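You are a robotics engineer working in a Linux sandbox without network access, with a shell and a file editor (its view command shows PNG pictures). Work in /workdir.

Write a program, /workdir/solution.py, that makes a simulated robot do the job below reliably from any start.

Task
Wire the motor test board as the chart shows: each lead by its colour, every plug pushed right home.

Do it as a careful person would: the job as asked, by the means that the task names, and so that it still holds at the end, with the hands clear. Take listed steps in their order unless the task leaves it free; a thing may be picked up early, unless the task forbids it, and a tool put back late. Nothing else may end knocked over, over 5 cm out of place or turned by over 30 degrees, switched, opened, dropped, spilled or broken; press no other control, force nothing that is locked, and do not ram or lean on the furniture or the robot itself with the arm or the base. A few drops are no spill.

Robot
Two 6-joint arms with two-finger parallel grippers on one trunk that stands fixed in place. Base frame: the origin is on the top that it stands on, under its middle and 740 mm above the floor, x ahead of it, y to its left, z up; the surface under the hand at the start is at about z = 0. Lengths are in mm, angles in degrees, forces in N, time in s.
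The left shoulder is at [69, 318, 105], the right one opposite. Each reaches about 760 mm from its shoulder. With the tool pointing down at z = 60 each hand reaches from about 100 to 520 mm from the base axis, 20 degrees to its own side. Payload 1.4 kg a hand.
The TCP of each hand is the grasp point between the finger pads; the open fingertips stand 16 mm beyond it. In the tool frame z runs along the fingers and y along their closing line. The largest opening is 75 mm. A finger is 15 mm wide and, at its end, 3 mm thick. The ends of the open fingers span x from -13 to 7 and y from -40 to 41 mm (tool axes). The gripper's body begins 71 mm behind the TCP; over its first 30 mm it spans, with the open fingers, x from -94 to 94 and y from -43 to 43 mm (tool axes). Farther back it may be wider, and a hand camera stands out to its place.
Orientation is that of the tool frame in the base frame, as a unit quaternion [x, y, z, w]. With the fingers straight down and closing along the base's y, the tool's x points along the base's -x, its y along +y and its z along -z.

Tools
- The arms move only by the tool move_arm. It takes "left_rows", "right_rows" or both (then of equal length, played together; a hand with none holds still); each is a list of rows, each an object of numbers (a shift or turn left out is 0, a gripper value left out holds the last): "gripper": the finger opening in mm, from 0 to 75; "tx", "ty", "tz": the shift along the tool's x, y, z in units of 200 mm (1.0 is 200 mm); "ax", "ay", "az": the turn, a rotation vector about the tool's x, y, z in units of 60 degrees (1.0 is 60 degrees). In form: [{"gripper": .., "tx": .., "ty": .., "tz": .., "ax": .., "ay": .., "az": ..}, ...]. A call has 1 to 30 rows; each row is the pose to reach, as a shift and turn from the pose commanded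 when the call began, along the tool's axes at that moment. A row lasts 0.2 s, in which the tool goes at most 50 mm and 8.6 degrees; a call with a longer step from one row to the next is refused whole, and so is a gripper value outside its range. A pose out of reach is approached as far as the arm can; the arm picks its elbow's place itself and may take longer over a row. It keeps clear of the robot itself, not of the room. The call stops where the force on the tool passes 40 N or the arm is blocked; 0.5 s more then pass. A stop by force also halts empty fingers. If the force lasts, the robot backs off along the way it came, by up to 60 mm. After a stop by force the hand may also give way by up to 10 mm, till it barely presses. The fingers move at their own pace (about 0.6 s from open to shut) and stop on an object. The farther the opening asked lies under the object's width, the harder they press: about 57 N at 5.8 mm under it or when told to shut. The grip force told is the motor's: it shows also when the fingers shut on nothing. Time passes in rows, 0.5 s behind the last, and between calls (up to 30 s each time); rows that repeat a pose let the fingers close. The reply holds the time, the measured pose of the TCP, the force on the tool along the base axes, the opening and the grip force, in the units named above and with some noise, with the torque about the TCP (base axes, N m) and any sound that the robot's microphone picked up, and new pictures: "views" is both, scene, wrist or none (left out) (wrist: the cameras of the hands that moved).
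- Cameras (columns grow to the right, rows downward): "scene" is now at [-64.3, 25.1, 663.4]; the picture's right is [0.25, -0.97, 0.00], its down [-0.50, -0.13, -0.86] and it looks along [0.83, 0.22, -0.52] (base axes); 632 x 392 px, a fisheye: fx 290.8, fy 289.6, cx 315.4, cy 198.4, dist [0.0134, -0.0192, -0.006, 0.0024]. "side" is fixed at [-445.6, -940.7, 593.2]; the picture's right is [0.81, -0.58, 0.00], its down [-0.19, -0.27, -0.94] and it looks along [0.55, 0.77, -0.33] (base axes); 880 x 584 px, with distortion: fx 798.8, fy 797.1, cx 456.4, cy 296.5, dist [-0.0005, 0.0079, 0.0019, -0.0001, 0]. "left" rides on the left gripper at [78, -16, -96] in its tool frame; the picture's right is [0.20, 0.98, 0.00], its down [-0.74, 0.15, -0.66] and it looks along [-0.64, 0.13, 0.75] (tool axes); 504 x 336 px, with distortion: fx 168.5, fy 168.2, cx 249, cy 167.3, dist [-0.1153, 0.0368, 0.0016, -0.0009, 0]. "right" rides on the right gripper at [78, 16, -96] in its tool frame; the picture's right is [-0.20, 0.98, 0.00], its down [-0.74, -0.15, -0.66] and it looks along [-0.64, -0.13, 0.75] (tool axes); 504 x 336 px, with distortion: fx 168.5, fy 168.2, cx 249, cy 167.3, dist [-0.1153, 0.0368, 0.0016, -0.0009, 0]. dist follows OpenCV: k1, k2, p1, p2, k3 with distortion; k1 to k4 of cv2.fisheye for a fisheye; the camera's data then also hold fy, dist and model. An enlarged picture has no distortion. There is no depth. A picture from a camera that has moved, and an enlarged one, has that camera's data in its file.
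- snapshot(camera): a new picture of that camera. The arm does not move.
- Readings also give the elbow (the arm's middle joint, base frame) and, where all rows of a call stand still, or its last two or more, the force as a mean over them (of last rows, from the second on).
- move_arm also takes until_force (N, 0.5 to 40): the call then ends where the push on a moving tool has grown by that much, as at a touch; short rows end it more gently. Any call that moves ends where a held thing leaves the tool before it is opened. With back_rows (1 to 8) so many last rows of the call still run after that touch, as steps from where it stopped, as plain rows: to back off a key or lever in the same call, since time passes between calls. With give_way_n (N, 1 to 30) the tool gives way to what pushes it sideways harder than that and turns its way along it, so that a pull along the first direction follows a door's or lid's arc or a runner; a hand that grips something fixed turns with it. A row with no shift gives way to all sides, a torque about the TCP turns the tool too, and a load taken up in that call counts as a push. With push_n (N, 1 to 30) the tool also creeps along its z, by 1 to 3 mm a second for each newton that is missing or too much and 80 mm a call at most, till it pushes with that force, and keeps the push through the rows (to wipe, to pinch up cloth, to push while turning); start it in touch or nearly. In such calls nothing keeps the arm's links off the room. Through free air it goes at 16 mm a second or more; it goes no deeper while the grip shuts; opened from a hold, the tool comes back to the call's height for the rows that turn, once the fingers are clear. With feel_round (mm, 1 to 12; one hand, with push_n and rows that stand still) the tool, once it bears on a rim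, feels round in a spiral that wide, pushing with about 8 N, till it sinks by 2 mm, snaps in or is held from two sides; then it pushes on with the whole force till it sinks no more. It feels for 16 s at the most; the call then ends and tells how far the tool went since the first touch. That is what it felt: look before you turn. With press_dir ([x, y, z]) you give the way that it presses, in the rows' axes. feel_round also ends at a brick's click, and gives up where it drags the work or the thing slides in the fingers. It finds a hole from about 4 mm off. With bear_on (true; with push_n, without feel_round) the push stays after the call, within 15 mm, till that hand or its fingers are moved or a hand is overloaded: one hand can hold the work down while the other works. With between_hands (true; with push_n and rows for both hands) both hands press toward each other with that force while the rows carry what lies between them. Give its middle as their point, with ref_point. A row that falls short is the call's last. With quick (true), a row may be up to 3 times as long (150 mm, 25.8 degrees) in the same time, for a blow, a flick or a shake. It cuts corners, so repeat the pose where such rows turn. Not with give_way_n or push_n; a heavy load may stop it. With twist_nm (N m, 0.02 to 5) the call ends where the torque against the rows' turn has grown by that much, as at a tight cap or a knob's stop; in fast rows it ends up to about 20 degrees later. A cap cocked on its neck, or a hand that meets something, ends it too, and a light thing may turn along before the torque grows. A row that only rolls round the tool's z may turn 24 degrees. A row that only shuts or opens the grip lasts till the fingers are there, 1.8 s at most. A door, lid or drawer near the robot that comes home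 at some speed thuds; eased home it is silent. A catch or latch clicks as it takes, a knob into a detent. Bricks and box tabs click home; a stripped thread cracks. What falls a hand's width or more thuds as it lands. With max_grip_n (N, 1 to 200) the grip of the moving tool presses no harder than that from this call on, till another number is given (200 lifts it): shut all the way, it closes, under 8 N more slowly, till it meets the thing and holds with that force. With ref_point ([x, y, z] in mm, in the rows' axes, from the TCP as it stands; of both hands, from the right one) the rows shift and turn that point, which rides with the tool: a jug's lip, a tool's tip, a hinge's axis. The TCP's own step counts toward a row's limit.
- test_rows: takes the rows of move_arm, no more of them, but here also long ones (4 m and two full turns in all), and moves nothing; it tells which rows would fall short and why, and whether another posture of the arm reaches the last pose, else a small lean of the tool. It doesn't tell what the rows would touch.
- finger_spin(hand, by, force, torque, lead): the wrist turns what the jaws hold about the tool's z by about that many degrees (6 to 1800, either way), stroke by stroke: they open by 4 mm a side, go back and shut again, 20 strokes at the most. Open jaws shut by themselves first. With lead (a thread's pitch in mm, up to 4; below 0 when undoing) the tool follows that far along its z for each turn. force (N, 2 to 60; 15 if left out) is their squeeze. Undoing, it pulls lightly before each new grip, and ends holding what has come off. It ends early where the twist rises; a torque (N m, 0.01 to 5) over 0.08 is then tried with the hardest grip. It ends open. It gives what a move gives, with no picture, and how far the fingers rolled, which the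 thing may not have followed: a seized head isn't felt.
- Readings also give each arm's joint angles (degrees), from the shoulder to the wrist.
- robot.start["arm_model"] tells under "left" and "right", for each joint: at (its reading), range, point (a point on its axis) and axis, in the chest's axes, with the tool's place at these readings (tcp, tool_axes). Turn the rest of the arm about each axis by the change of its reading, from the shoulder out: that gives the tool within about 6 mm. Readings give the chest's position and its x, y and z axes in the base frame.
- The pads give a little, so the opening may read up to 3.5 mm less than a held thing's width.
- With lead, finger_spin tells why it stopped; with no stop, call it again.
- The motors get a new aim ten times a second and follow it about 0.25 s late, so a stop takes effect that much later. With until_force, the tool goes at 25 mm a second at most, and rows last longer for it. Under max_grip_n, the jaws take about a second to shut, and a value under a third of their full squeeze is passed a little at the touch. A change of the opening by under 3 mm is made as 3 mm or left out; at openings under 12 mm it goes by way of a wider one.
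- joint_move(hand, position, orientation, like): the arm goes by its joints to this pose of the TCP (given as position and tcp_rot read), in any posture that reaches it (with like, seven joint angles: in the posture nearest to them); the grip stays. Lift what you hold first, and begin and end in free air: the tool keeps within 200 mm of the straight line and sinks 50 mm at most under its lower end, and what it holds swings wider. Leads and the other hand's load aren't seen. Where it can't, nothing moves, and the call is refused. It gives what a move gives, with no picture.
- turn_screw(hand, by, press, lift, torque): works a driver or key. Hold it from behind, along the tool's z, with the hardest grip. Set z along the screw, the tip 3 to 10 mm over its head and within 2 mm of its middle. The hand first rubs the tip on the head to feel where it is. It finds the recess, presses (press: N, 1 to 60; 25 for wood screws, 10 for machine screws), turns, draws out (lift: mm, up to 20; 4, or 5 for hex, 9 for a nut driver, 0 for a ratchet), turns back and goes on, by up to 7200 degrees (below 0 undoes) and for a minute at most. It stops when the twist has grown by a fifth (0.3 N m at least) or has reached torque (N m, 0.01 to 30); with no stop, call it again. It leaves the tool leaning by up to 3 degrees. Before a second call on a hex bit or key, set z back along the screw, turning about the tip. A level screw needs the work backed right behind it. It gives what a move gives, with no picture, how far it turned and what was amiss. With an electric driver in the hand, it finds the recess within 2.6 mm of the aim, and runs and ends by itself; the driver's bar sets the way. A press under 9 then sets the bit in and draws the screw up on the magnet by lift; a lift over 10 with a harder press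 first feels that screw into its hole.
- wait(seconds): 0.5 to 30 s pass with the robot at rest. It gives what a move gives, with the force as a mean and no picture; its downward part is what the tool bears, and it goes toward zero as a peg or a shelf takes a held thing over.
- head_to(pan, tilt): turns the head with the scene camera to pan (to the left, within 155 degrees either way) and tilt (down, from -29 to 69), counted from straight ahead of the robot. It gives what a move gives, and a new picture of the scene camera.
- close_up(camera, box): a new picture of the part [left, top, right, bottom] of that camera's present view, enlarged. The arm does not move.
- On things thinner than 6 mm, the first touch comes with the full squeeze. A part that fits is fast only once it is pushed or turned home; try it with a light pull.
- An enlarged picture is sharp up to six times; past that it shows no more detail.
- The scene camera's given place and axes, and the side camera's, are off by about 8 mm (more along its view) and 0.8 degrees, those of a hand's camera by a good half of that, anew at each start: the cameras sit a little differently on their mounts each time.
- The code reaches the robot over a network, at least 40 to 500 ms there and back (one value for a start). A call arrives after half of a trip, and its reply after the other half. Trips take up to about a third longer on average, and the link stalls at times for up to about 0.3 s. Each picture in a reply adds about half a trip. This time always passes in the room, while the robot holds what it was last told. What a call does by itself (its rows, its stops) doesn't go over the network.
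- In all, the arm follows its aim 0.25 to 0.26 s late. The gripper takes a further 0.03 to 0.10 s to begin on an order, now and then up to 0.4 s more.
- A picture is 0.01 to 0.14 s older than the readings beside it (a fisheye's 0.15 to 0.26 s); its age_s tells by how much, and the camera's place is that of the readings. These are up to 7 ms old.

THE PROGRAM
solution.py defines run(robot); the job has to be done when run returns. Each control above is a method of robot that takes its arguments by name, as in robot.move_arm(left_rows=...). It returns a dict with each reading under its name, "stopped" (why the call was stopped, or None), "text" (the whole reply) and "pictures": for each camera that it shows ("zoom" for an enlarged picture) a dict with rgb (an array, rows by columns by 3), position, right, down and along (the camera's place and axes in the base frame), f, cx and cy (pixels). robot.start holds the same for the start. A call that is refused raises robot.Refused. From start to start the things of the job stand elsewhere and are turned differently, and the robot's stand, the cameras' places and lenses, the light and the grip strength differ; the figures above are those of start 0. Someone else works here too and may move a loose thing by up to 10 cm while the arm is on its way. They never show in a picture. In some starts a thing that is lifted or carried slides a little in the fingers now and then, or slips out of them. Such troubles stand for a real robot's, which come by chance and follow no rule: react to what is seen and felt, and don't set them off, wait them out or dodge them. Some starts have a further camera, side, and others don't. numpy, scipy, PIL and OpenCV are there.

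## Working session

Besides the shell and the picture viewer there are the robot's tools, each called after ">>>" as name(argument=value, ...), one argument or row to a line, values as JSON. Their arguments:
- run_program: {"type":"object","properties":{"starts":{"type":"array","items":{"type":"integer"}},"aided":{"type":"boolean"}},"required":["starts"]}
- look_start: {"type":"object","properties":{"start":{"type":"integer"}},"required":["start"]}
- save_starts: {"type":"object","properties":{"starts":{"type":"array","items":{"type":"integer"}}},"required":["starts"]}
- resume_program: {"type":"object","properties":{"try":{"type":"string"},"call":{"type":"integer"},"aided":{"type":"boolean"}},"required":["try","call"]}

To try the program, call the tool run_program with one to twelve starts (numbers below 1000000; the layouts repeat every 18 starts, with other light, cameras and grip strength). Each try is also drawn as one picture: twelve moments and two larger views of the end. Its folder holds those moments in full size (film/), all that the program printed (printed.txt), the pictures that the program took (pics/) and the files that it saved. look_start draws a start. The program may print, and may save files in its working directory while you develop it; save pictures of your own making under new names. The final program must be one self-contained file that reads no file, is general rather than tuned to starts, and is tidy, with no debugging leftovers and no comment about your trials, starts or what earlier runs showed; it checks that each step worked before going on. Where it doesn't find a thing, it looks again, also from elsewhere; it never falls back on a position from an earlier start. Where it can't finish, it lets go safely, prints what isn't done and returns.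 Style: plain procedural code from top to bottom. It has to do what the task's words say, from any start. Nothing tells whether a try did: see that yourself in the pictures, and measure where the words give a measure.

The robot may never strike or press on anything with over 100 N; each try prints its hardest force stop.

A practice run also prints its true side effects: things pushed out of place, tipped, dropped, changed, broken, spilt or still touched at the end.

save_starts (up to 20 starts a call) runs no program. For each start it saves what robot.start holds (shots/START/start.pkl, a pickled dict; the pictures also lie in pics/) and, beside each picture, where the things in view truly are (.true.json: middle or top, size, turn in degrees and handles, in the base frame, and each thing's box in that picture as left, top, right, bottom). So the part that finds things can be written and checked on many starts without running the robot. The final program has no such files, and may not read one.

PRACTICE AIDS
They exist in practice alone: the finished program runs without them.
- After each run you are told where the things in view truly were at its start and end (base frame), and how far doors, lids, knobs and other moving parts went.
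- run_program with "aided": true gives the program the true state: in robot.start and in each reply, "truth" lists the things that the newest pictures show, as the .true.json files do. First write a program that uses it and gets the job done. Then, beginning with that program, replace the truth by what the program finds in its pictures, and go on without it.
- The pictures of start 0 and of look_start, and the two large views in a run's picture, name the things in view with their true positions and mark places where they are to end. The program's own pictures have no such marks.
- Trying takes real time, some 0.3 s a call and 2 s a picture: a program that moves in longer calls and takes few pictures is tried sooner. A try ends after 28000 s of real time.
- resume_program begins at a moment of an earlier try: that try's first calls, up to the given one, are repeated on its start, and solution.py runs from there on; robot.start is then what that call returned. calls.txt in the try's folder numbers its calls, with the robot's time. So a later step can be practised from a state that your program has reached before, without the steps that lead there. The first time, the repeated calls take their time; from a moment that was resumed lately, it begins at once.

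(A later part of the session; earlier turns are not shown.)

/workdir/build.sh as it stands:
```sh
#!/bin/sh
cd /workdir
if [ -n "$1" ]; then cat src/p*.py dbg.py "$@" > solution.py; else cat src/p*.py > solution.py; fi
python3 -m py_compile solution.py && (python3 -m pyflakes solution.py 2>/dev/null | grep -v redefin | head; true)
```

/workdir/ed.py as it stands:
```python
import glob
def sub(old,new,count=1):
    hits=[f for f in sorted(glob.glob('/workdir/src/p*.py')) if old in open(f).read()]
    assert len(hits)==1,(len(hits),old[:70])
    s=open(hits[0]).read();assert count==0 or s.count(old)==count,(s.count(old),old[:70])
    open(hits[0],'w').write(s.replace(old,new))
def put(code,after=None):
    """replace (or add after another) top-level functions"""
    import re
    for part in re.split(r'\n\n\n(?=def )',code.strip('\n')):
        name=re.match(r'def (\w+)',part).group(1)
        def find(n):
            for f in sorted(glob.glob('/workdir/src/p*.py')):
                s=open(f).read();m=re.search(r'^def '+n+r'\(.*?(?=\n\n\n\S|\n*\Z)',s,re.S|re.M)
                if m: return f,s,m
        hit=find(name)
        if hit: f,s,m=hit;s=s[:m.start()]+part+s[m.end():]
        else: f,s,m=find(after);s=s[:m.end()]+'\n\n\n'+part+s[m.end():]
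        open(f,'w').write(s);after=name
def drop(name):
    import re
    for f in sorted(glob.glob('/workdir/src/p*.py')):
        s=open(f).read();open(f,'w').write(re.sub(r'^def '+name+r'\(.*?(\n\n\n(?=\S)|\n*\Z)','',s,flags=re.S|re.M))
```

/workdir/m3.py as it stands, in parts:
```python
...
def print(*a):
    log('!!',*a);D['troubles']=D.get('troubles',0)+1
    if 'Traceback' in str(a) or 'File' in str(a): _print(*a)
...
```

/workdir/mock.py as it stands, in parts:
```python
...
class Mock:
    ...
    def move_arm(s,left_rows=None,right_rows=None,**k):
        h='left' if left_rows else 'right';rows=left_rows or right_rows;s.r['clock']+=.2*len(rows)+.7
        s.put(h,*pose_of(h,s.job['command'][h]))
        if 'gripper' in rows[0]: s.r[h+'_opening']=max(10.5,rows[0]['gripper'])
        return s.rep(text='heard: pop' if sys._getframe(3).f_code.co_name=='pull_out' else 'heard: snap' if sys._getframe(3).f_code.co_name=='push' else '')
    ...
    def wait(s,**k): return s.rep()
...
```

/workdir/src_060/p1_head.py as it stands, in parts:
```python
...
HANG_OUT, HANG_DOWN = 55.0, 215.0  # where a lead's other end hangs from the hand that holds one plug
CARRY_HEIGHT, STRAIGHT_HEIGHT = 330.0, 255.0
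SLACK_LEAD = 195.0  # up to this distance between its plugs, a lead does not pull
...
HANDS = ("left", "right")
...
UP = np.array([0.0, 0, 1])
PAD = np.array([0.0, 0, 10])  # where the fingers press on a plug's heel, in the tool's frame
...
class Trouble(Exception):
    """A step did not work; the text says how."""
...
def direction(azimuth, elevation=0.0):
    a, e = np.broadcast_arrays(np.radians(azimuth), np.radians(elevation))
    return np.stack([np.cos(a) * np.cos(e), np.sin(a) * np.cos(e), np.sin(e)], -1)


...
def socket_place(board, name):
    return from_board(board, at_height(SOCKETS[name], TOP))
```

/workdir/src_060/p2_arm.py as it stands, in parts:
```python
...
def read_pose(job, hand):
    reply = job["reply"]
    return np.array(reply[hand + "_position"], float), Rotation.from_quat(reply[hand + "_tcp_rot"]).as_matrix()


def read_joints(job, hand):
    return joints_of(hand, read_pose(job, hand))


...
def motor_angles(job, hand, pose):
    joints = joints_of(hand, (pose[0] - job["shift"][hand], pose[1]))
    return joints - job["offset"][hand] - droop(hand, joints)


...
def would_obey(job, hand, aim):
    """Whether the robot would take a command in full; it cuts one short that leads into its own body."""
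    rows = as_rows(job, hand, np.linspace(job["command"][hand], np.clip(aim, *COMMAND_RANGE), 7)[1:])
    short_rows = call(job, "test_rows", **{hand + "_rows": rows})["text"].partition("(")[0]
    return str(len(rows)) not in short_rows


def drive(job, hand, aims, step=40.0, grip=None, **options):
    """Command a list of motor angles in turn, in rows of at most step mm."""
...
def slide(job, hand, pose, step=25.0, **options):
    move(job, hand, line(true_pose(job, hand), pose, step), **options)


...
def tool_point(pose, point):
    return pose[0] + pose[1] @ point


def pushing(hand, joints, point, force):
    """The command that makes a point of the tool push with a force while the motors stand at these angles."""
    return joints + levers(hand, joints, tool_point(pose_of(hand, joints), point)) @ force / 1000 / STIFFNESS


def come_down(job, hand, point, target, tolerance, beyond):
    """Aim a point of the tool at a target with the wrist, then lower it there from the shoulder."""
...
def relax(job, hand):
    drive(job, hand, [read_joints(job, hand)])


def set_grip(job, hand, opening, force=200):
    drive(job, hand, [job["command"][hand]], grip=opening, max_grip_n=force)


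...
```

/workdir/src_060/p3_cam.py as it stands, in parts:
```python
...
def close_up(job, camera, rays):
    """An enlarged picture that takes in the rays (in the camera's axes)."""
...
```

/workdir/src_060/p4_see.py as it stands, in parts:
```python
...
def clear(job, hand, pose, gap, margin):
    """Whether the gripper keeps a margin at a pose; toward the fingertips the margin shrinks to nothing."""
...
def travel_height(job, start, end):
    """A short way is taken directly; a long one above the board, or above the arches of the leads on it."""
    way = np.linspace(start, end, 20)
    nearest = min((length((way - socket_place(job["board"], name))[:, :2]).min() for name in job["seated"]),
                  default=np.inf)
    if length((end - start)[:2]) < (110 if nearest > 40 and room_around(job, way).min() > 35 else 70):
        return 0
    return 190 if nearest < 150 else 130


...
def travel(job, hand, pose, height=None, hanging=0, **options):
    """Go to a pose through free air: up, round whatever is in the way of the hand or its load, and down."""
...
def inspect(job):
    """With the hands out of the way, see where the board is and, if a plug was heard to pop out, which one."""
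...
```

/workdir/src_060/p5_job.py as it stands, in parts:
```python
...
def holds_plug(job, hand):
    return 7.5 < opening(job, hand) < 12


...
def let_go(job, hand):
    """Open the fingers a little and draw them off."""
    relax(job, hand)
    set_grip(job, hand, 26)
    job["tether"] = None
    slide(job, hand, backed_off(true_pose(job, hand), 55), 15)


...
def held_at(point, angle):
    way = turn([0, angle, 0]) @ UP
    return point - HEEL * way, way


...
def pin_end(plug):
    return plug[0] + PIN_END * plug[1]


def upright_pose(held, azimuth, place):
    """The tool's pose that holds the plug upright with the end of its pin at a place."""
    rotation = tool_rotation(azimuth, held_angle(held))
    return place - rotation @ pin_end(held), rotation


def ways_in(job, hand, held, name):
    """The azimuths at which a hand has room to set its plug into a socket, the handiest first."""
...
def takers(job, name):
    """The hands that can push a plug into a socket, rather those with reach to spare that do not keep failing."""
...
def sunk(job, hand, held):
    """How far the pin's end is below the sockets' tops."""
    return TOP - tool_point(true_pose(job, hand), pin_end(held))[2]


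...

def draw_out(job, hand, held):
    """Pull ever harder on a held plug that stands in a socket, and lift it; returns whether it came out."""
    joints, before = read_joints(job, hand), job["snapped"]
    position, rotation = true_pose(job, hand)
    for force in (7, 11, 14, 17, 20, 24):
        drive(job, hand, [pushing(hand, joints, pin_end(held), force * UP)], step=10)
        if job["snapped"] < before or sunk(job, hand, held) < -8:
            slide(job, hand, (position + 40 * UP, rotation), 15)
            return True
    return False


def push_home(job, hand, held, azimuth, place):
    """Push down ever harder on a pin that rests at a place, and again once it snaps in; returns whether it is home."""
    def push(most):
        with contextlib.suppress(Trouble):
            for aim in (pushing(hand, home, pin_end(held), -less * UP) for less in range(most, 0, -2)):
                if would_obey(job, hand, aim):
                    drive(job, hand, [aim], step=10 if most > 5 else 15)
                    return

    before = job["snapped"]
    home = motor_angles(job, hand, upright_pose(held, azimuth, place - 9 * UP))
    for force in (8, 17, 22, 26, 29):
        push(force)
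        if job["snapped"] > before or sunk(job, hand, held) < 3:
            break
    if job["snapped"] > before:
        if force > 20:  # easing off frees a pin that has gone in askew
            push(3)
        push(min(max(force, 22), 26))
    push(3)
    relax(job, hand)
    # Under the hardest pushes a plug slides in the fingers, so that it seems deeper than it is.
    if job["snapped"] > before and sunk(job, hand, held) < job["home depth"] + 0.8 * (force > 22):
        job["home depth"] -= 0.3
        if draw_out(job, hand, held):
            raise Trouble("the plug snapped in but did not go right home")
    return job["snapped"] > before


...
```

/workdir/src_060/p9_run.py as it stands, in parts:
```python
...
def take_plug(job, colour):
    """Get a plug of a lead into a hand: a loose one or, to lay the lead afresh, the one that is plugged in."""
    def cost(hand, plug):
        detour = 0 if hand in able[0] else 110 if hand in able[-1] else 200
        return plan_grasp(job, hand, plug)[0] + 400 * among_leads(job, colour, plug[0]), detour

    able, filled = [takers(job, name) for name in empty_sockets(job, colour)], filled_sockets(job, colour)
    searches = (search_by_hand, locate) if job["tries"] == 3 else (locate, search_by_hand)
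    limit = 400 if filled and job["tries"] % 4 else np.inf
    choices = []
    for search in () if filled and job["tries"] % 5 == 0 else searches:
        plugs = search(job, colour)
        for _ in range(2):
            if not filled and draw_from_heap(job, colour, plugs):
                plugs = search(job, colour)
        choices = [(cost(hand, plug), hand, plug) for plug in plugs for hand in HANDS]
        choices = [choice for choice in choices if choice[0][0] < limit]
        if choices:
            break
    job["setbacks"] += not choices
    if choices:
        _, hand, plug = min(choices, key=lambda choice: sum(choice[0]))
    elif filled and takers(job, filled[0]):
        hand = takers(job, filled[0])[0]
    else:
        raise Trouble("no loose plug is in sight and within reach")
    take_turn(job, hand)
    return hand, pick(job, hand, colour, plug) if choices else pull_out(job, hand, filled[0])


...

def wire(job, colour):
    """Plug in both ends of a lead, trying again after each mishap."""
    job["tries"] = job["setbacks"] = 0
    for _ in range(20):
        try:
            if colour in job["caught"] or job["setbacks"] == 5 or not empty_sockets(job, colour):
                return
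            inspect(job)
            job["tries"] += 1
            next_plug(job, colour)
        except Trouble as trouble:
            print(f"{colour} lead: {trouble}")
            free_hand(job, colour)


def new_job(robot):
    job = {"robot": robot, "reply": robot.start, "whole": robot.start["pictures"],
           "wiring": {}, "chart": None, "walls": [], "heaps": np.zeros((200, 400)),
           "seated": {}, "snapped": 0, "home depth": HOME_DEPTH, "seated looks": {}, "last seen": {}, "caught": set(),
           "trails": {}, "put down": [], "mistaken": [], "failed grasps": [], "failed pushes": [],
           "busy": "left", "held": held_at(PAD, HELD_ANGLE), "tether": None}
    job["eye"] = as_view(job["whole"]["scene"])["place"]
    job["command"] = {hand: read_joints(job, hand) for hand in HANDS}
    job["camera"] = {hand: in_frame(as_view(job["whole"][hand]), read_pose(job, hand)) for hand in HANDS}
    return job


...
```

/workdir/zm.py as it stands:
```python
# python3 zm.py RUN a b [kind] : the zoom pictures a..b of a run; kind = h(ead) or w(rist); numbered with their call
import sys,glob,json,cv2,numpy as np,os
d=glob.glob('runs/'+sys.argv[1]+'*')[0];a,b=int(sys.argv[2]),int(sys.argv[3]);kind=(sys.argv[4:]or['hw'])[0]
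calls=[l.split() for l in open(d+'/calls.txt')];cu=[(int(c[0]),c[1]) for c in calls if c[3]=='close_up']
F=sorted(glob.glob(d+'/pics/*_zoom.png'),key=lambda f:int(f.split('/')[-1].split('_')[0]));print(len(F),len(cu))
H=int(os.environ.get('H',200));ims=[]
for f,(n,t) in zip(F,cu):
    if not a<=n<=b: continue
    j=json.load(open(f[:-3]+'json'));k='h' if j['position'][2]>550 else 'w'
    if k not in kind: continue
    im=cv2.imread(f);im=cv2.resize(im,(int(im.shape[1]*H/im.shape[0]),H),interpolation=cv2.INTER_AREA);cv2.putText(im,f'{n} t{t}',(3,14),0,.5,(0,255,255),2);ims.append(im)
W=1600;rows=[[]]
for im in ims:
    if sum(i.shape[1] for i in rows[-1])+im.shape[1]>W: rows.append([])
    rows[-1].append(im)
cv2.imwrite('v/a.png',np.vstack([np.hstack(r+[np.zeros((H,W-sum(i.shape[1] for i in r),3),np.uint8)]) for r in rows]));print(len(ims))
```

>>> resume_program(
  try="060_start74",
  call=294,
  aided=true,
)

```text
start 74: the program ran to its end; ended at 382 s after 1 calls; force stops 0; side effects: none; picture: runs/061_start74/film.png
truly, at the start (base frame, mm): red lead middle [209.0, 579.0, 3.0]; red plug middle [214.0, 494.0, 6.0], turned 17.0 degrees; red plug middle [254.0, 507.0, 6.0], turned -162.0 degrees; black lead middle [293.0, 634.0, 3.0]; black plug middle [293.0, 549.0, 6.0], turned 14.0 degrees; black plug middle [333.0, 560.0, 6.0], turned -165.0 degrees; blue lead middle [470.0, 516.0, 3.0]; blue plug middle [445.0, 435.0, 6.0], turned -3.0 degrees; blue plug middle [487.0, 433.0, 6.0], turned 178.0 degrees; yellow lead middle [586.0, 600.0, 3.0]; yellow plug middle [531.0, 535.0, 6.0], turned -27.0 degrees; yellow plug middle [569.0, 517.0, 6.0], turned 154.0 degrees; green lead middle [472.0, -463.0, 3.0]; green plug middle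 [425.0, -393.0, 6.0], turned -160.0 degrees; green plug middle [465.0, -379.0, 6.0], turned 19.0 degrees; white lead middle [625.0, -414.0, 3.0]
truly, at the end (base frame, mm): red lead middle [209.0, 579.0, 3.0]; red plug middle [214.0, 494.0, 6.0], turned 17.0 degrees; red plug middle [254.0, 507.0, 6.0], turned -162.0 degrees; black lead middle [293.0, 634.0, 3.0]; black plug middle [293.0, 549.0, 6.0], turned 14.0 degrees; black plug middle [333.0, 560.0, 6.0], turned -165.0 degrees; blue lead middle [470.0, 516.0, 3.0]; blue plug middle [445.0, 435.0, 6.0], turned -3.0 degrees; blue plug middle [487.0, 433.0, 6.0], turned 178.0 degrees; yellow lead middle [429.0, 63.0, 88.0]; yellow plug middle [436.0, 76.0, 44.0], turned 171.0 degrees; yellow plug middle [361.0, 73.0, 44.0], turned -105.0 degrees; green lead middle [408.0, -36.0, 40.0]; green plug middle [427.0, 1.0, 45.0], turned 64.0 degrees; green plug middle [349.0, -150.0, 9.0], turned -15.0 degrees; white lead middle [625.0, -414.0, 3.0]
{'name': 'green plug', 'centre': [427.0, 1.0, 45.0], 'size': [12.0, 12.0, 45.0], 'yaw': 64.0, 'tilt': 4, 'foot_top_z': [22.0, 67.0]}
{'name': 'green plug', 'centre': [349.0, -150.0, 9.0], 'size': [12.0, 12.0, 45.0], 'yaw': -15.0, 'tilt': 71, 'foot_top_z': [-5.0, 24.0]}
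```

```bash
cd /workdir && ./build.sh
```

```text
(no output)
```

```bash
cd /workdir && cat zs.py; python3 ev.py 053_start51 | cut -c1-700; python3 ev.py 050_start29 | cut -c1-900;  python3 ev.py 050_start30 | cut -c1-1200; python3 ev.py 058_start47; python3 zs.py 04 | cut -c1-220
```

```text
from off import *
import re
for run in sys.argv[1:]:
  H={}
  for r in recs(run):
    job=r['job']
    for n,c in job['seated'].items():
        for t in r['truth']:
            if t['name']==c+' plug' and length((np.array(t['centre'])-socket_place(job['board'],n))[:2])<22 and 40<t['centre'][2]<55:
                h=H.setdefault((r['dir'],n),[]);v=(int(t['centre'][2]),t.get('tilt'))
                if not h or h[-1][1][0]!=v[0]: h.append((r['n'],v))
  print(run,len(H))
  for (d,n),h in H.items():
    if any(v[0]!=44 for _,v in h):
        P=[l for l in open(f'runs/{d}/log.txt') if 'push True' in l and int(l.split()[0][1:])<=h[0][0]]
        print(d,n,h,re.sub(' +',' ',P[-1].split('True')[1].strip()))
# 053_start51
73:yel2 l135 put | 97:yel2 l78 sw t. OK | 153:yel1 l56 sw !has slipped in fingers put | 205:yel1 l79 put | 237:yel1 hov !fingers did not close  | 266:yel1 l-81 put | 293:yel1 PULL t. OK | 341:yel1 hov l55 put | 381:yel1 l-83 put | 406:yel1 hov l97 put | 436:yel1 l98 sw t. OK | 489:gre2 r82 put | 519:gre2 l81 sw t. OK | 575:gre1 !is not where it seemed | 590:gre1 hov l-88 put | 626:gre1 hov l82 sw t. OK | 688:blu2 l97 sw t. OK | 765:blu1 l92 sw t. OK | 824:whi2 r80 put | 852:whi2 l87 sw t. OK | 919:whi1 l79 sw t. OK | 983:bla2 l91 sw t. OK | 1063:bla1 l70 sw t. OK | 1120:red2 l90 sw t. OK | 1178:red1 l75 sw t. OK
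# 050_start29
75:yel2 l121 put | 99:yel2 l80 sw t. OK | 160:yel1 l-87 put | 181:yel1 !fingers did not close  | 209:yel1 hov l79 <the held thing l> !stopped in row 2 (left | 256:yel1 l43 !cannot be stood up put | 291:yel1 PULL t. OK | 332:yel1 !fingers did not close  | 355:yel1 !fingers did not close  | 377:yel1 hov !fingers did not close  | 406:yel1 !fingers did not close  | 428:yel1 PULL t. OK | 468:yel1 l-83 put | 496:yel1 l94 sw t. OK | 552:gre2 l96 put | 584:gre2 l96 sw t. OK | 644:gre1 l102 put | 669:gre1 l78 <the force on the> !stopped in row 1 (left put | 706:gre1 hov l58 sw t. OK | 761:blu2 l90 sw t. OK | 829:blu1 l91 sw t. OK | 883:whi2 !fingers did not close  | 914:whi2 r60 put | 936:whi2 hov l95 sw t. OK | 1004:whi1 l79 sw t. OK | 1066:bla2 l93 sw t. OK | 1142:bla1 l87 sw t. OK | 1197:red2 l92 sw t. OK | 1259:red1 l68 sw t. OK
# 050_start30
75:yel2 l80 sw t. OK | 129:yel1 !is not where it seemed | 162:yel1 hov !fingers did not close  | 198:yel1 hov r80 put | 229:yel1 l-106 put | 251:yel1 PULL t. OK | 293:yel1 !fingers did not close  | 313:yel1 hov l91 put | 343:yel1 hov l83 <the held thing l> !stopped in row 1 (left | 387:yel1 l45 put | 425:yel1 PULL t. OK | 463:yel1 hov <the held thing l> !stopped in row 1 (left | 496:yel1 l71 put | 535:yel1 hov l92 sw <the force on the> !stopped in row 3 (left BOARD [-25.4 44.9 13. ] | 580:gre2 r79 put BOARD [ 0.2 -1.5 0. ] | 610:gre2 <pop'] ['pick', '> !fingers did not close  BOARD [-14. -52.1 -8.6] !has come out of socket | 632:gre2 hov !fingers did not close  | 666:gre2 !fingers did not close  | 693:gre2 r75 sw t. OK | 757:gre1 l29 put | 786:gre1 l59 put | 810:gre1 hov l56 put | 838:gre1 l57 put | 865:gre1 PULL t. OK | 907:gre1 r69 put | 938:gre1 l80 sw t. push-. OK | 1003:blu2 l83 sw t. OK | 1061:blu1 l87 sw t. OK | 1117:whi2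 r61 sw sw t. OK | 1196:whi1 r97 !cannot be stood up put | 1224:whi1
# 058_start47
75:bla2 l92 sw t. OK | 156:bla1 l77 sw t. OK | 221:red2 l89 sw t. OK | 280:red1 l68 put | 304:red1 l82 sw t. OK
04 65
046_start13 C [(368, (44, 6)), (400, (47, 3)), (516, (44, 2)), (592, (45, 3))] [-0.2 0.3 -8.7] ['snap'] 2.2/3 4.7/13 9.7/17 11.2/20
047_start11 C [(331, (44, 0)), (499, (48, 1)), (528, (51, 1)), (532, (48, 1)), (590, (53, 2)), (636, (48, 2)), (1122, (47, 2))] [ 0.1 -1.5 -8.3] ['snap'] 2.1/6 5.4/11 10.5/17 13.6/19
047_start11 3 [(424, (44, 1)), (499, (48, 4)), (516, (49, 1)), (528, (50, 2)), (532, (49, 1)), (590, (50, 2)), (636, (49, 2)), (1122, (48, 2))] [ 0.2 0.1 -8.7] ['snap'] 2.2/1 5.5/12 10.2/18 14.9/23
047_start3 B [(133, (44, 0)), (461, (47, 7)), (527, (46, 9))] [-0.2 -1.2 -8.7] ['snap'] 1.1/4 5.9/12 8.2/-0
047_start5 B [(156, (44, 1)), (190, (45, 1))] [ 0.1 -1. -8.7] ['snap'] 2.2/4 5.1/11 10.7/18 16.2/20
047_start5 A [(530, (44, 1)), (1021, (45, 3))] [-0. 0.8 -8.9] ['snap'] 2.3/5 5.3/10 10.8/19 14.9/20
047_start5 1 [(588, (44, 1)), (1064, (45, 5))] [ 0.1 0.4 -9. ] ['snap'] 2.5/6 4.9/13 9.6/16 10.0/22
047_start5 BATTERY [(1036, (44, 1)), (1120, (45, 4))] [ 0.2 -0.1 -8. ] ['snap'] 2.4/7 4.6/13 9.7/16 9.9/20
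```

```bash
cd /workdir && cat > solution.py <<'EOF'
import numpy as np
from scipy.spatial.transform import Rotation
def run(robot):
    def show(tag):
        r=robot.snapshot(camera='right')
        w=robot.wait(seconds=0.5)
        print(tag,[(t['centre'],t['tilt'],t['foot_top_z']) for t in r['truth'] if t['name']=='green plug'],w['right_position'],w['right_ft_force'],w['right_opening'],w['right_joint angles'])
        return w
    show('held')
    robot.close_up(camera='right',box=[190,110,340,210])
    robot.move_arm(right_rows=[{'gripper':26}],max_grip_n=200)
    w=show('open')
    robot.close_up(camera='right',box=[190,110,340,210])
    R=Rotation.from_quat(w['right_tcp_rot']).as_matrix()
    d=np.array([0,0,1.])-R[:,2];d=d/np.linalg.norm(d)@R/200
    for k in range(2):
        robot.move_arm(right_rows=[dict(zip(('tx','ty','tz'),(d*s).tolist())) for s in (14,28)])
        show('up')
EOF
```

```text
(no output)
```

>>> resume_program(
  try="060_start74",
  call=289,
  aided=true,
)

```text
start 74: the program ran to its end; ended at 380 s after 13 calls; force stops 0; side effects: none; picture: runs/062_start74/film.png
truly, at the start (base frame, mm): red lead middle [209.0, 579.0, 3.0]; red plug middle [214.0, 494.0, 6.0], turned 17.0 degrees; red plug middle [254.0, 507.0, 6.0], turned -162.0 degrees; black lead middle [293.0, 634.0, 3.0]; black plug middle [293.0, 549.0, 6.0], turned 14.0 degrees; black plug middle [333.0, 560.0, 6.0], turned -165.0 degrees; blue lead middle [470.0, 516.0, 3.0]; blue plug middle [445.0, 435.0, 6.0], turned -3.0 degrees; blue plug middle [487.0, 433.0, 6.0], turned 178.0 degrees; yellow lead middle [586.0, 600.0, 3.0]; yellow plug middle [531.0, 535.0, 6.0], turned -27.0 degrees; yellow plug middle [569.0, 517.0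, 6.0], turned 154.0 degrees; green lead middle [472.0, -463.0, 3.0]; green plug middle [425.0, -393.0, 6.0], turned -160.0 degrees; green plug middle [465.0, -379.0, 6.0], turned 19.0 degrees; white lead middle [625.0, -414.0, 3.0]
truly, at the end (base frame, mm): red lead middle [209.0, 579.0, 3.0]; red plug middle [214.0, 494.0, 6.0], turned 17.0 degrees; red plug middle [254.0, 507.0, 6.0], turned -162.0 degrees; black lead middle [293.0, 634.0, 3.0]; black plug middle [293.0, 549.0, 6.0], turned 14.0 degrees; black plug middle [333.0, 560.0, 6.0], turned -165.0 degrees; blue lead middle [470.0, 516.0, 3.0]; blue plug middle [445.0, 435.0, 6.0], turned -3.0 degrees; blue plug middle [487.0, 433.0, 6.0], turned 178.0 degrees; yellow lead middle [429.0, 63.0, 88.0]; yellow plug middle [436.0, 76.0, 44.0], turned 171.0 degrees; yellow plug middle [361.0, 73.0, 44.0], turned -105.0 degrees; green lead middle [408.0, -36.0, 40.0]; green plug middle [427.0, 1.0, 45.0], turned 64.0 degrees; green plug middle [349.0, -150.0, 9.0], turned -15.0 degrees; white lead middle [625.0, -414.0, 3.0]
held [([428.0, 0.0, 45.0], 1, [22.0, 67.0]), ([349.0, -150.0, 9.0], 71, [-5.0, 24.0])] [423.3, 7.2, 69.7] [-4.8, -4.2, -2.8] 9.8 [39.9, 43.8, 0.0, 55.9, 64.8, 89.6, 2.3]
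open [([427.0, 1.0, 45.0], 4, [22.0, 67.0]), ([349.0, -150.0, 9.0], 71, [-5.0, 24.0])] [423.4, 7.2, 69.8] [-0.2, 0.3, 0.3] 25.8 [39.9, 43.8, 0.0, 55.9, 64.8, 89.6, 2.3]
up [([427.0, 1.0, 45.0], 4, [22.0, 67.0]), ([349.0, -150.0, 9.0], 71, [-5.0, 24.0])] [421.1, 4.4, 96.1] [-2.7, -0.9, -2.2] 25.8 [39.8, 43.6, 0.0, 50.3, 70.6, 89.6, 2.2]
up [([427.0, 1.0, 45.0], 4, [22.0, 67.0]), ([349.0, -150.0, 9.0], 71, [-5.0, 24.0])] [418.2, 1.8, 130.1] [-6.9, -6.4, -3.0] 25.8 [39.8, 43.7, 0.0, 42.3, 77.6, 89.6, 2.2]
```

```bash
cd /workdir && ./build.sh && H=240 python3 zm.py 060_start78 540 900 w
```

```text
251 251
29
```

View /workdir/v/a.png

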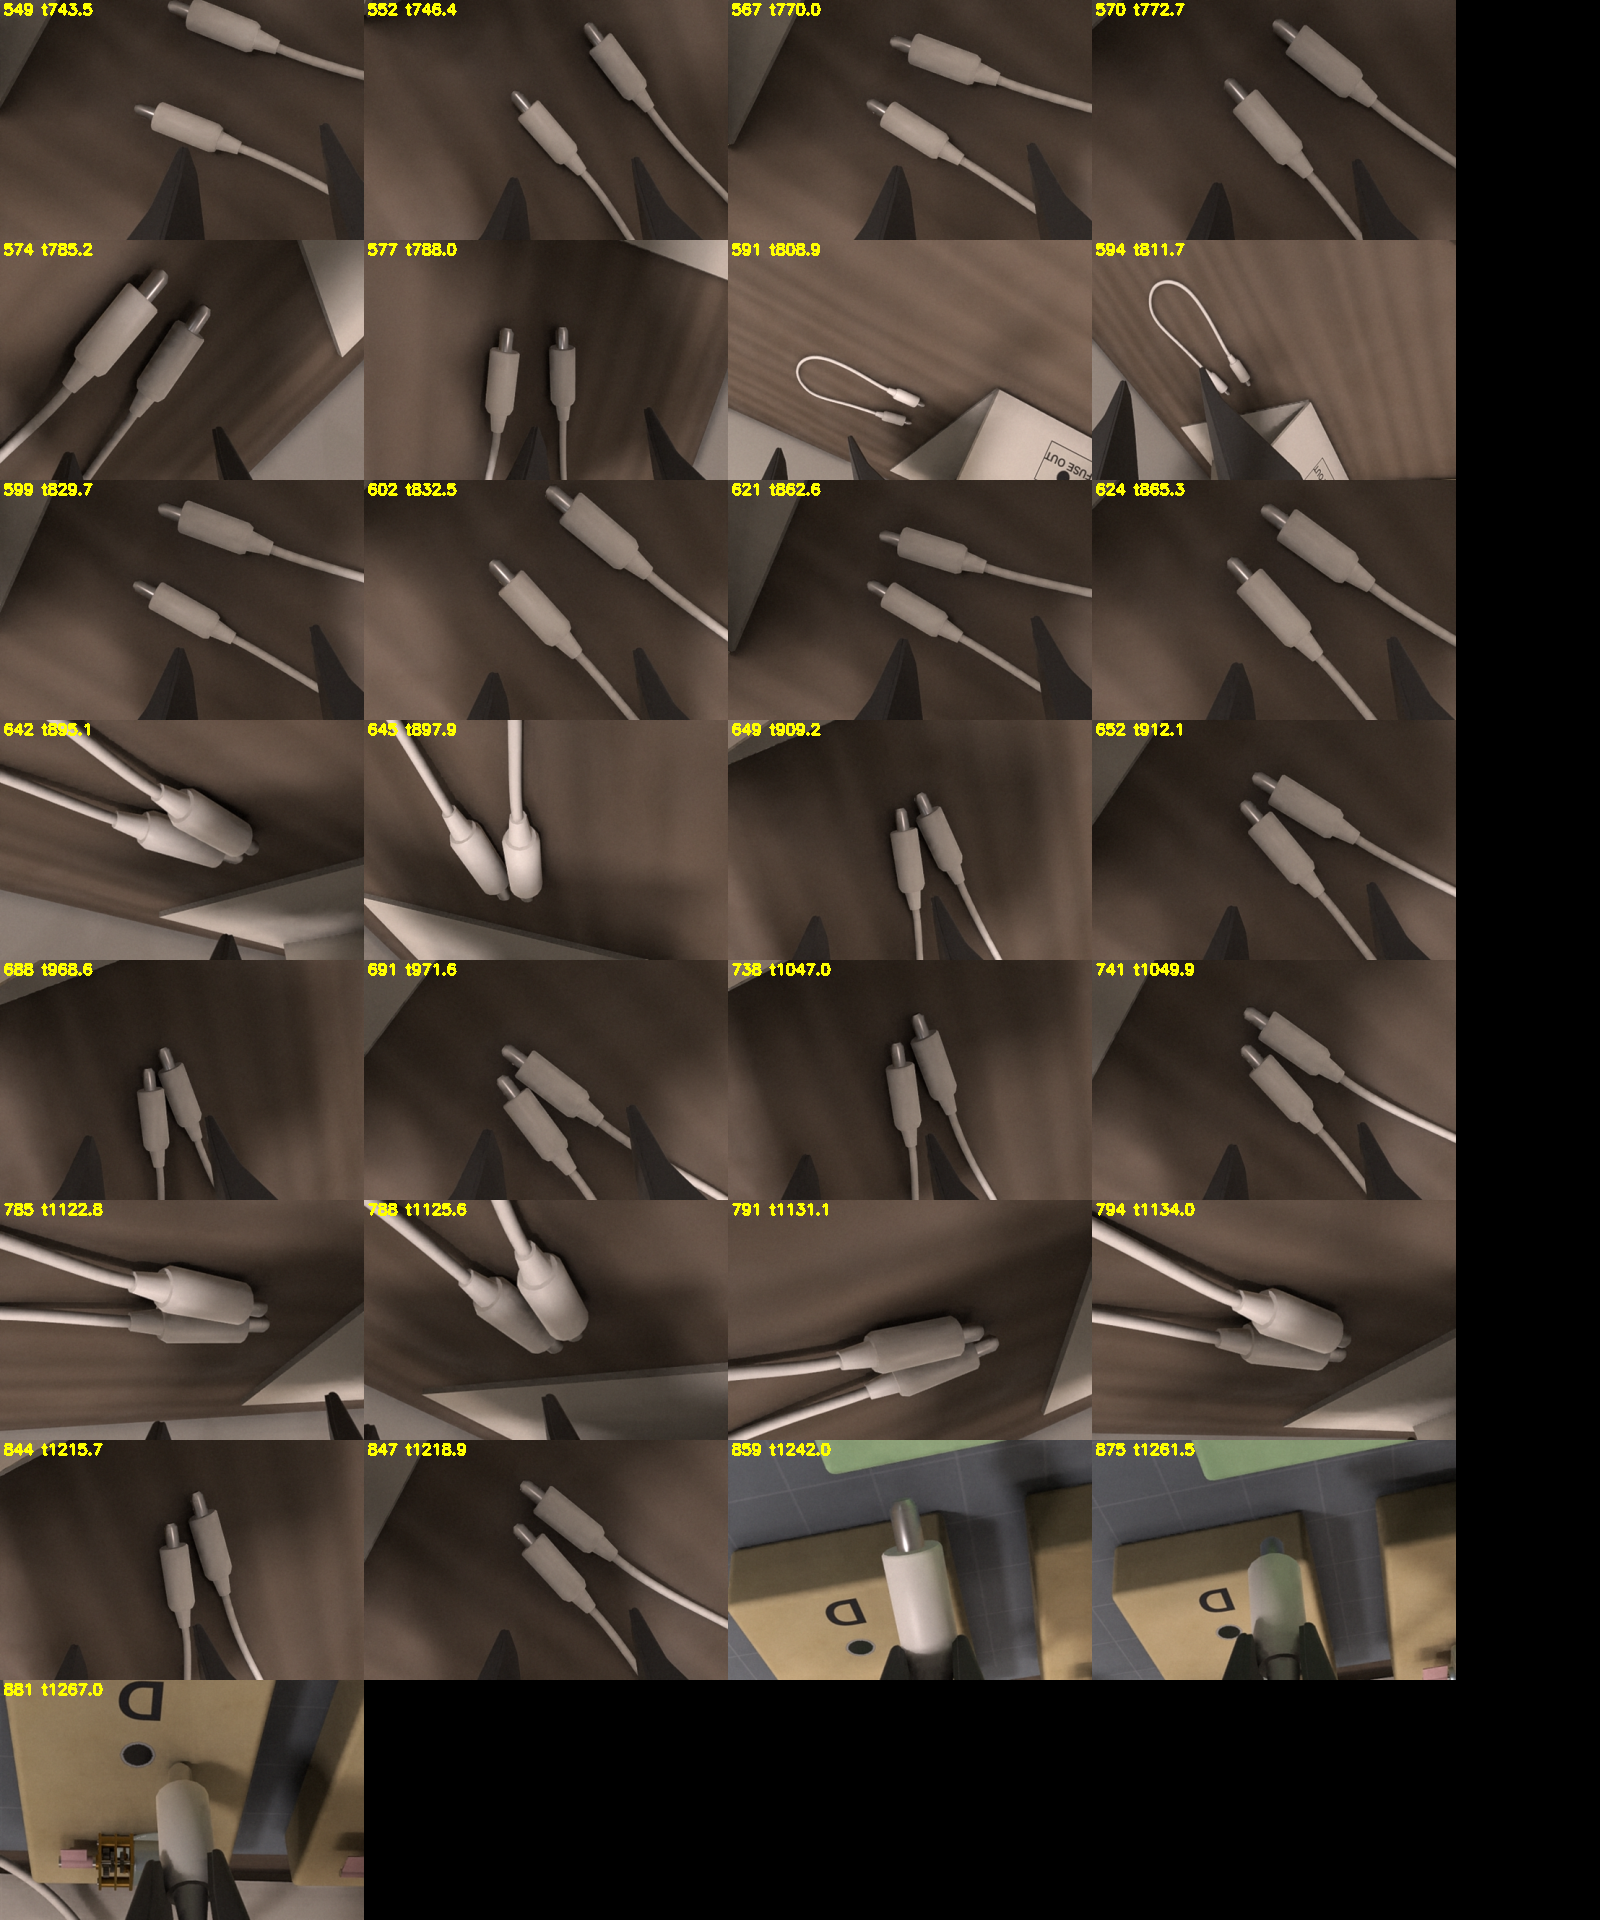

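```bash
cd /workdir && cat > x_fit.py <<'EOF'
def run(robot):
    hand='right'
    job={"robot":robot,"reply":robot.start,"snapped":1,"offset":dict.fromkeys(HANDS,np.zeros(6)),"shift":dict.fromkeys(HANDS,np.zeros(3))}
    job["command"]={h:read_joints(job,h) for h in HANDS}
    held=held_at(PAD,22);home=read_joints(job,hand);z0=read_pose(job,hand)[0][2]
    def show(tag):
        r=robot.snapshot(camera='right')
        print(tag,[(t['centre'],t['tilt'],t['foot_top_z']) for t in r['truth'] if t['name']=='green plug'][0],round(read_pose(job,hand)[0][2]-z0,1),job['reply']['right_ft_force'][2],job['snapped'])
    def go(f):
        drive(job,hand,[pushing(hand,home,pin_end(held),f*UP)],step=10);show(f)
    for f in (-12,-20,-26,-3,6,9,11,12,13,14,15,16,17,18):
        go(f)
        if job['snapped']<1: break
    for f in (4,0,-4,-7,-9,-11,-12,-13,-14,-15,-17,-22,-3): go(f)
EOF
cat src/p1_head.py src/p2_arm.py src/p3_cam.py src/p4_see.py src/p5_job.py x_fit.py > solution.py
```

```text
(no output)
```

>>> resume_program(
  try="060_start74",
  call=289,
  aided=true,
)

```text
start 74: the program ran to its end; ended at 399 s after 42 calls; force stops 0; side effects: patch green a is still touched; patch yellow is still touched; picture: runs/063_start74/film.png
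truly, at the start (base frame, mm): red lead middle [209.0, 579.0, 3.0]; red plug middle [214.0, 494.0, 6.0], turned 17.0 degrees; red plug middle [254.0, 507.0, 6.0], turned -162.0 degrees; black lead middle [293.0, 634.0, 3.0]; black plug middle [293.0, 549.0, 6.0], turned 14.0 degrees; black plug middle [333.0, 560.0, 6.0], turned -165.0 degrees; blue lead middle [470.0, 516.0, 3.0]; blue plug middle [445.0, 435.0, 6.0], turned -3.0 degrees; blue plug middle [487.0, 433.0, 6.0], turned 178.0 degrees; yellow lead middle [586.0, 600.0, 3.0]; yellow plug middle [531.0, 535.0, 6.0], turned -27.0 degrees; yellow plug middle [569.0, 517.0, 6.0], turned 154.0 degrees; green lead middle [472.0, -463.0, 3.0]; green plug middle [425.0, -393.0, 6.0], turned -160.0 degrees; green plug middle [465.0, -379.0, 6.0], turned 19.0 degrees; white lead middle [625.0, -414.0, 3.0]
truly, at the end (base frame, mm): red lead middle [209.0, 579.0, 3.0]; red plug middle [214.0, 494.0, 6.0], turned 17.0 degrees; red plug middle [254.0, 507.0, 6.0], turned -162.0 degrees; black lead middle [293.0, 634.0, 3.0]; black plug middle [293.0, 549.0, 6.0], turned 14.0 degrees; black plug middle [333.0, 560.0, 6.0], turned -165.0 degrees; blue lead middle [470.0, 516.0, 3.0]; blue plug middle [445.0, 435.0, 6.0], turned -3.0 degrees; blue plug middle [487.0, 433.0, 6.0], turned 178.0 degrees; yellow lead middle [429.0, 62.0, 86.0]; yellow plug middle [436.0, 76.0, 44.0], turned 171.0 degrees; yellow plug middle [361.0, 73.0, 44.0], turned -104.0 degrees; green lead middle [412.0, -36.0, 45.0]; green plug middle [430.0, 1.0, 53.0], turned 63.0 degrees; green plug middle [354.0, -151.0, 10.0], turned -16.0 degrees; white lead middle [625.0, -414.0, 3.0]
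-12 ([428.0, 0.0, 45.0], 1, [22.0, 67.0]) -2.2 10.9 1
-20 ([428.0, 0.0, 44.0], 1, [21.0, 66.0]) -4.9 18.8 1
-26 ([428.0, 0.0, 44.0], 1, [21.0, 66.0]) -7.6 23.8 1
-3 ([428.0, 0.0, 44.0], 1, [21.0, 66.0]) -1.1 1.1 1
6 ([428.0, 0.0, 46.0], 1, [24.0, 68.0]) 2.3 -7.2 1
9 ([428.0, 0.0, 47.0], 1, [24.0, 69.0]) 4.4 -5.9 1
11 ([428.0, 0.0, 47.0], 1, [25.0, 70.0]) 5.0 -9.4 1
12 ([437.0, 7.0, 78.0], 7, [55.0, 102.0]) 35.9 -1.1 0
4 ([434.0, 5.0, 67.0], 5, [44.0, 90.0]) 22.9 0.3 0
0 ([430.0, 1.0, 54.0], 3, [31.0, 76.0]) 9.3 2.8 0
-4 ([430.0, 1.0, 53.0], 3, [31.0, 76.0]) 7.7 8.2 0
-7 ([430.0, 1.0, 53.0], 3, [31.0, 76.0]) 6.7 3.8 0
-9 ([430.0, 1.0, 53.0], 3, [31.0, 76.0]) 6.7 13.3 0
-11 ([430.0, 1.0, 53.0], 3, [31.0, 76.0]) 6.1 12.6 0
-12 ([430.0, 1.0, 53.0], 3, [31.0, 76.0]) 5.6 9.1 0
-13 ([430.0, 1.0, 53.0], 3, [31.0, 76.0]) 5.8 15.4 0
-14 ([430.0, 1.0, 53.0], 3, [31.0, 76.0]) 5.1 13.1 0
-15 ([430.0, 1.0, 53.0], 3, [31.0, 76.0]) 5.0 13.9 0
-17 ([430.0, 1.0, 53.0], 3, [30.0, 76.0]) 4.9 20.3 0
-22 ([430.0, 1.0, 53.0], 3, [30.0, 76.0]) 2.2 24.1 0
-3 ([430.0, 1.0, 53.0], 3, [31.0, 76.0]) 7.9 2.6 0
```

```bash
cd /workdir && ./build.sh
```

```text
(no output)
```

```bash
cd /workdir && python3 - <<'EOF'
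from ed import *
drop('push_home');drop('pull_out')
put('''def push(job, hand, held, home, most):
    """Push down on a held plug that is home at these motor angles, with as much of a force as the robot allows."""
    with contextlib.suppress(Trouble):
        for aim in (pushing(hand, home, pin_end(held), -force * UP) for force in range(most, 0, -2)):
            if would_obey(job, hand, aim):
                drive(job, hand, [aim], step=10 if most > 5 else 15)
                return


def push_home(job, hand, held, azimuth, place):
    """Push down ever harder on a pin that rests at a place, and again once it snaps in; returns whether it is home."""
    before = job["snapped"]
    home = motor_angles(job, hand, upright_pose(held, azimuth, place - 9 * UP))
    for force in (8, 17, 22, 26, 29):
        push(job, hand, held, home, force)
        if job["snapped"] > before or sunk(job, hand, held) < 3:
            break
    if job["snapped"] > before:
        if force > 20:  # easing off frees a pin that has gone in askew
            push(job, hand, held, home, 3)
        push(job, hand, held, home, min(max(force, 22), 26))
    push(job, hand, held, home, 3)
    relax(job, hand)
    # Under the hardest pushes a plug slides in the fingers, so that it seems deeper than it is.
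    if job["snapped"] > before and sunk(job, hand, held) < job["home depth"] + 0.8 * (force > 22):
        job["home depth"] -= 0.3
        if draw_out(job, hand, held):
            raise Trouble("the plug snapped in but did not go right home")
    return job["snapped"] > before
''','draw_out')
put('''def grip_seated(job, hand, name, choice=0):
    """Close a hand on the plug in a socket, coming by one of its ways in; returns the plug in the tool's frame."""
    azimuths = list(ways_in(job, hand, held_at(PAD, 25), name))
    if not azimuths:
        raise Trouble(f"socket {name} is out of reach")
    azimuth, held = azimuths[choice % len(azimuths)], held_at(PAD - [2, 0, 5], 25)
    position, rotation = pose = upright_pose(held, azimuth, socket_place(job["board"], name) - 8.5 * UP)
    travel(job, hand, (position + 14 * UP - 28 * direction(azimuth), rotation), ABOVE_LEADS, grip=30)
    slide(job, hand, (position + 8 * UP, rotation), 10)
    come_down(job, hand, PAD, tool_point(pose, PAD), 1.3, 0)
    set_grip(job, hand, 0)
    if not holds_plug(job, hand):
        let_go(job, hand)
        raise Trouble(f"the fingers did not close on the plug in socket {name}")
    return held


def pull_out(job, hand, name):
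    """Take a plug out of its socket again; returns the plug in the tool's frame."""
    job["held"] = grip_seated(job, hand, name)
    if not draw_out(job, hand, job["held"]):
        let_go(job, hand)
        raise Trouble(f"the plug does not come out of socket {name}")
    del job["seated"][name]
    job["failed pushes"].clear()
    return job["held"]


def press_again(job, hand, name, choice):
    """Take hold of the plug in a socket and push it down firmly."""
    held = grip_seated(job, hand, name, choice)
    home = read_joints(job, hand)
    for force in (14, 26, 3):
        push(job, hand, held, home, force)
    let_go(job, hand)
''','plug_in')
sub("CARRY_HEIGHT, STRAIGHT_HEIGHT = 330.0, 255.0","CARRY_HEIGHT, STRAIGHT_HEIGHT, ABOVE_LEADS = 330.0, 255.0, 190.0")
sub("return 190 if nearest < 150 else 130","return ABOVE_LEADS if nearest < 150 else 130")
put('''def press_all(job):
    """Push each plug home once more, since a tug on its lead may have drawn it out a little without a sound."""
    for choice in (0, 3, 4):
        tasks = [(hand, name) for name in set(job["seated"]) - job["pressed"] for hand in takers(job, name)[:1]]
        for hand, name in sorted(tasks):
            try:
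                inspect(job)
                if name in job["seated"]:
                    press_again(job, hand, name, choice)
                    job["pressed"].add(name)
            except Trouble as trouble:
                print(f"Pressing home: {trouble}")
                with contextlib.suppress(Trouble):
                    let_go(job, hand)
''','wire')
sub("""            job["tries"] += 1
""","""            job["tries"] += 1
            job["pressed"].clear()
""")
sub("""            wire(job, colour)
        with""","""            wire(job, colour)
        press_all(job)
        with""")
sub(""""failed grasps": [], "failed pushes": [],
""",""""failed grasps": [], "failed pushes": [], "pressed": set(),
""")
EOF
awk 'length>120' src/*.py; cat dbg.py show.py | cut -c1-260
```

```text
# ======== development only
import pickle,time,traceback,glob,os
np.set_printoptions(precision=1,suppress=True,linewidth=200)
D={'steps':[],'n':0,'rec':[],'t0':time.time(),'log':[],'truth':[]}
_call=call
def call(job,control,**kw):
    t=time.time();D['n']+=1
    r=_call(job,control,**kw)
    if r.get('truth') and r.get('pictures'): D['truth']=r['truth']
    odd=[l for l in r['text'].split('\n') if l and not l.startswith(('left','right','chest','head','clock','Picture','picture','truth'))]
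    D['log'].append((D['n'],control,round(time.time()-t,1),r.get('clock'),odd))
    odd=[o[:170] for o in odd if not o.startswith('stops so far')]
    if odd and (control!="test_rows" or "would fall" in str(odd) and "push" in [f.name for f in traceback.extract_stack()]) and control not in("close_up",'head_to','snapshot'): log('   >>',odd,[f.name for f in traceback.extract_stack()[-7:-1] if f.name not in(
    return r
def state(job): return pickle.loads(pickle.dumps({k:v for k,v in job.items() if k not in('looks','robot','whole','heaps','reply','camera')}|{'reply':{k:v for k,v in job['reply'].items() if k!='pictures'}}))
def rec(kind,job,view=None,**kw):
    if view is not None: view=dict(view,rgb=np.uint8(np.clip(view['rgb']+.5,0,255)))
    D['rec'].append(dict(kind=kind,n=D['n'],view=view,truth=D['truth'],job=state(job),**kw))
def true_plugs(colour,near=None):
    T=[t for t in D['truth'] if t['name']==colour+' plug']
    if near is not None: T.sort(key=lambda t:length(np.array(t['centre'])-near))
    return T
def say(job,*a): print(f"[{D['n']} t{job['reply']['clock']:.0f} r{time.time()-D['t0']:.0f}]",*a)
def save(job,name):
    pickle.dump(({k:v for k,v in job.items() if k!='robot'},D['n']),open(name+'.pkl','wb'))
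def restore(robot):
    for f in sorted(glob.glob('/workdir/runs/*/job*.pkl'))[::-1]:
        job,n=pickle.load(open(f,'rb'))
        if all(np.allclose(job['reply'][h+k],robot.start[h+k],atol=a) for h in HANDS for k,a in(('_position',.35),('_joint angles',.11))) and abs(job['reply']['clock']-robot.start['clock'])<1.5:
            job={**new_job_keys(),**job,'robot':robot};D['n']=n;return job
def run(robot):
    job=new_job(robot) if robot.start['clock']<0.5 else restore(robot)
    try: main(job)
    except Exception: print(traceback.format_exc()[-300:])
    finally:
        pickle.dump((D['rec'],{k:job[k] for k in('heaps','camera')}),open('rec.pkl','wb'));pickle.dump(D['log'],open('log.pkl','wb'))
def new_job_keys():
    class R: start=pickle.load(open('/workdir/shots/0/start.pkl','rb'))
    return new_job(R)
# python3 show.py RUN:n,n,... ... : recorded views at/before these calls
from off import *
ims=[]
for a in sys.argv[1:]:
    run,ns=a.split(':');R=[r for r in recs(run) if r['dir']==run]
    for n in ns.split(','):
        kind={'h':'hand','e':'head','d':'held','b':'board','z':'end'}[n[0]];r=[r for r in R if r['kind']==kind and r['n']<=int(n[1:])][-1];v=r['view'];job=r['job']
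        im=bgr(v);g=min(2.2,110/np.median(im));im=np.uint8(np.clip(im*max(g,1),0,255));txt=''
        if 'other' in r:
            o=dict(r['other'],rgb=np.float32(r['other']['rgb']));i2=np.uint8(np.clip(bgr(o)*max(g,1),0,255))
            for p,q in triangulate_plugs(job,[o,v],r['colour'],r['near'],r['radius']): draw_plug(im,v,p);draw_plug(i2,o,p);txt+=f' {q:.2f}'
            im=np.hstack([i2,im])
        elif kind in('hand','head'):
            for p,q in find_plugs(job,v,r['colour'],r['near'],r['radius']): draw_plug(im,v,p);txt+=f' {q:.2f}'
            cv2.drawMarker(im,tuple(np.int32(to_pixel(v,r['near']))),(0,255,255),0,10)
        if kind=='held':
            f,c=fit_held([v],r['colour'],r['held'],3,8);draw_plug(im,v,f);txt=f' {held_angle(f):.0f} {c:.2f}'
        im=cv2.resize(im,None,fx=(k:=int(os.environ.get('H',280))/im.shape[0]),fy=k,interpolation=cv2.INTER_AREA);cv2.putText(im,f"{run[9:]}/{r['n']}{txt}",(3,16),0,.55,(0,255,255),2);ims.append(im)
rows=[[]]
for im in ims:
    if sum(i.shape[1] for i in rows[-1])+im.shape[1]>1700: rows.append([])
    rows[-1].append(im)
rows=[np.hstack(r) for r in rows];W=max(r.shape[1] for r in rows)
cv2.imwrite('v/a.png',np.vstack([np.pad(r,((0,0),(0,W-r.shape[1]),(0,0))) for r in rows]))
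```

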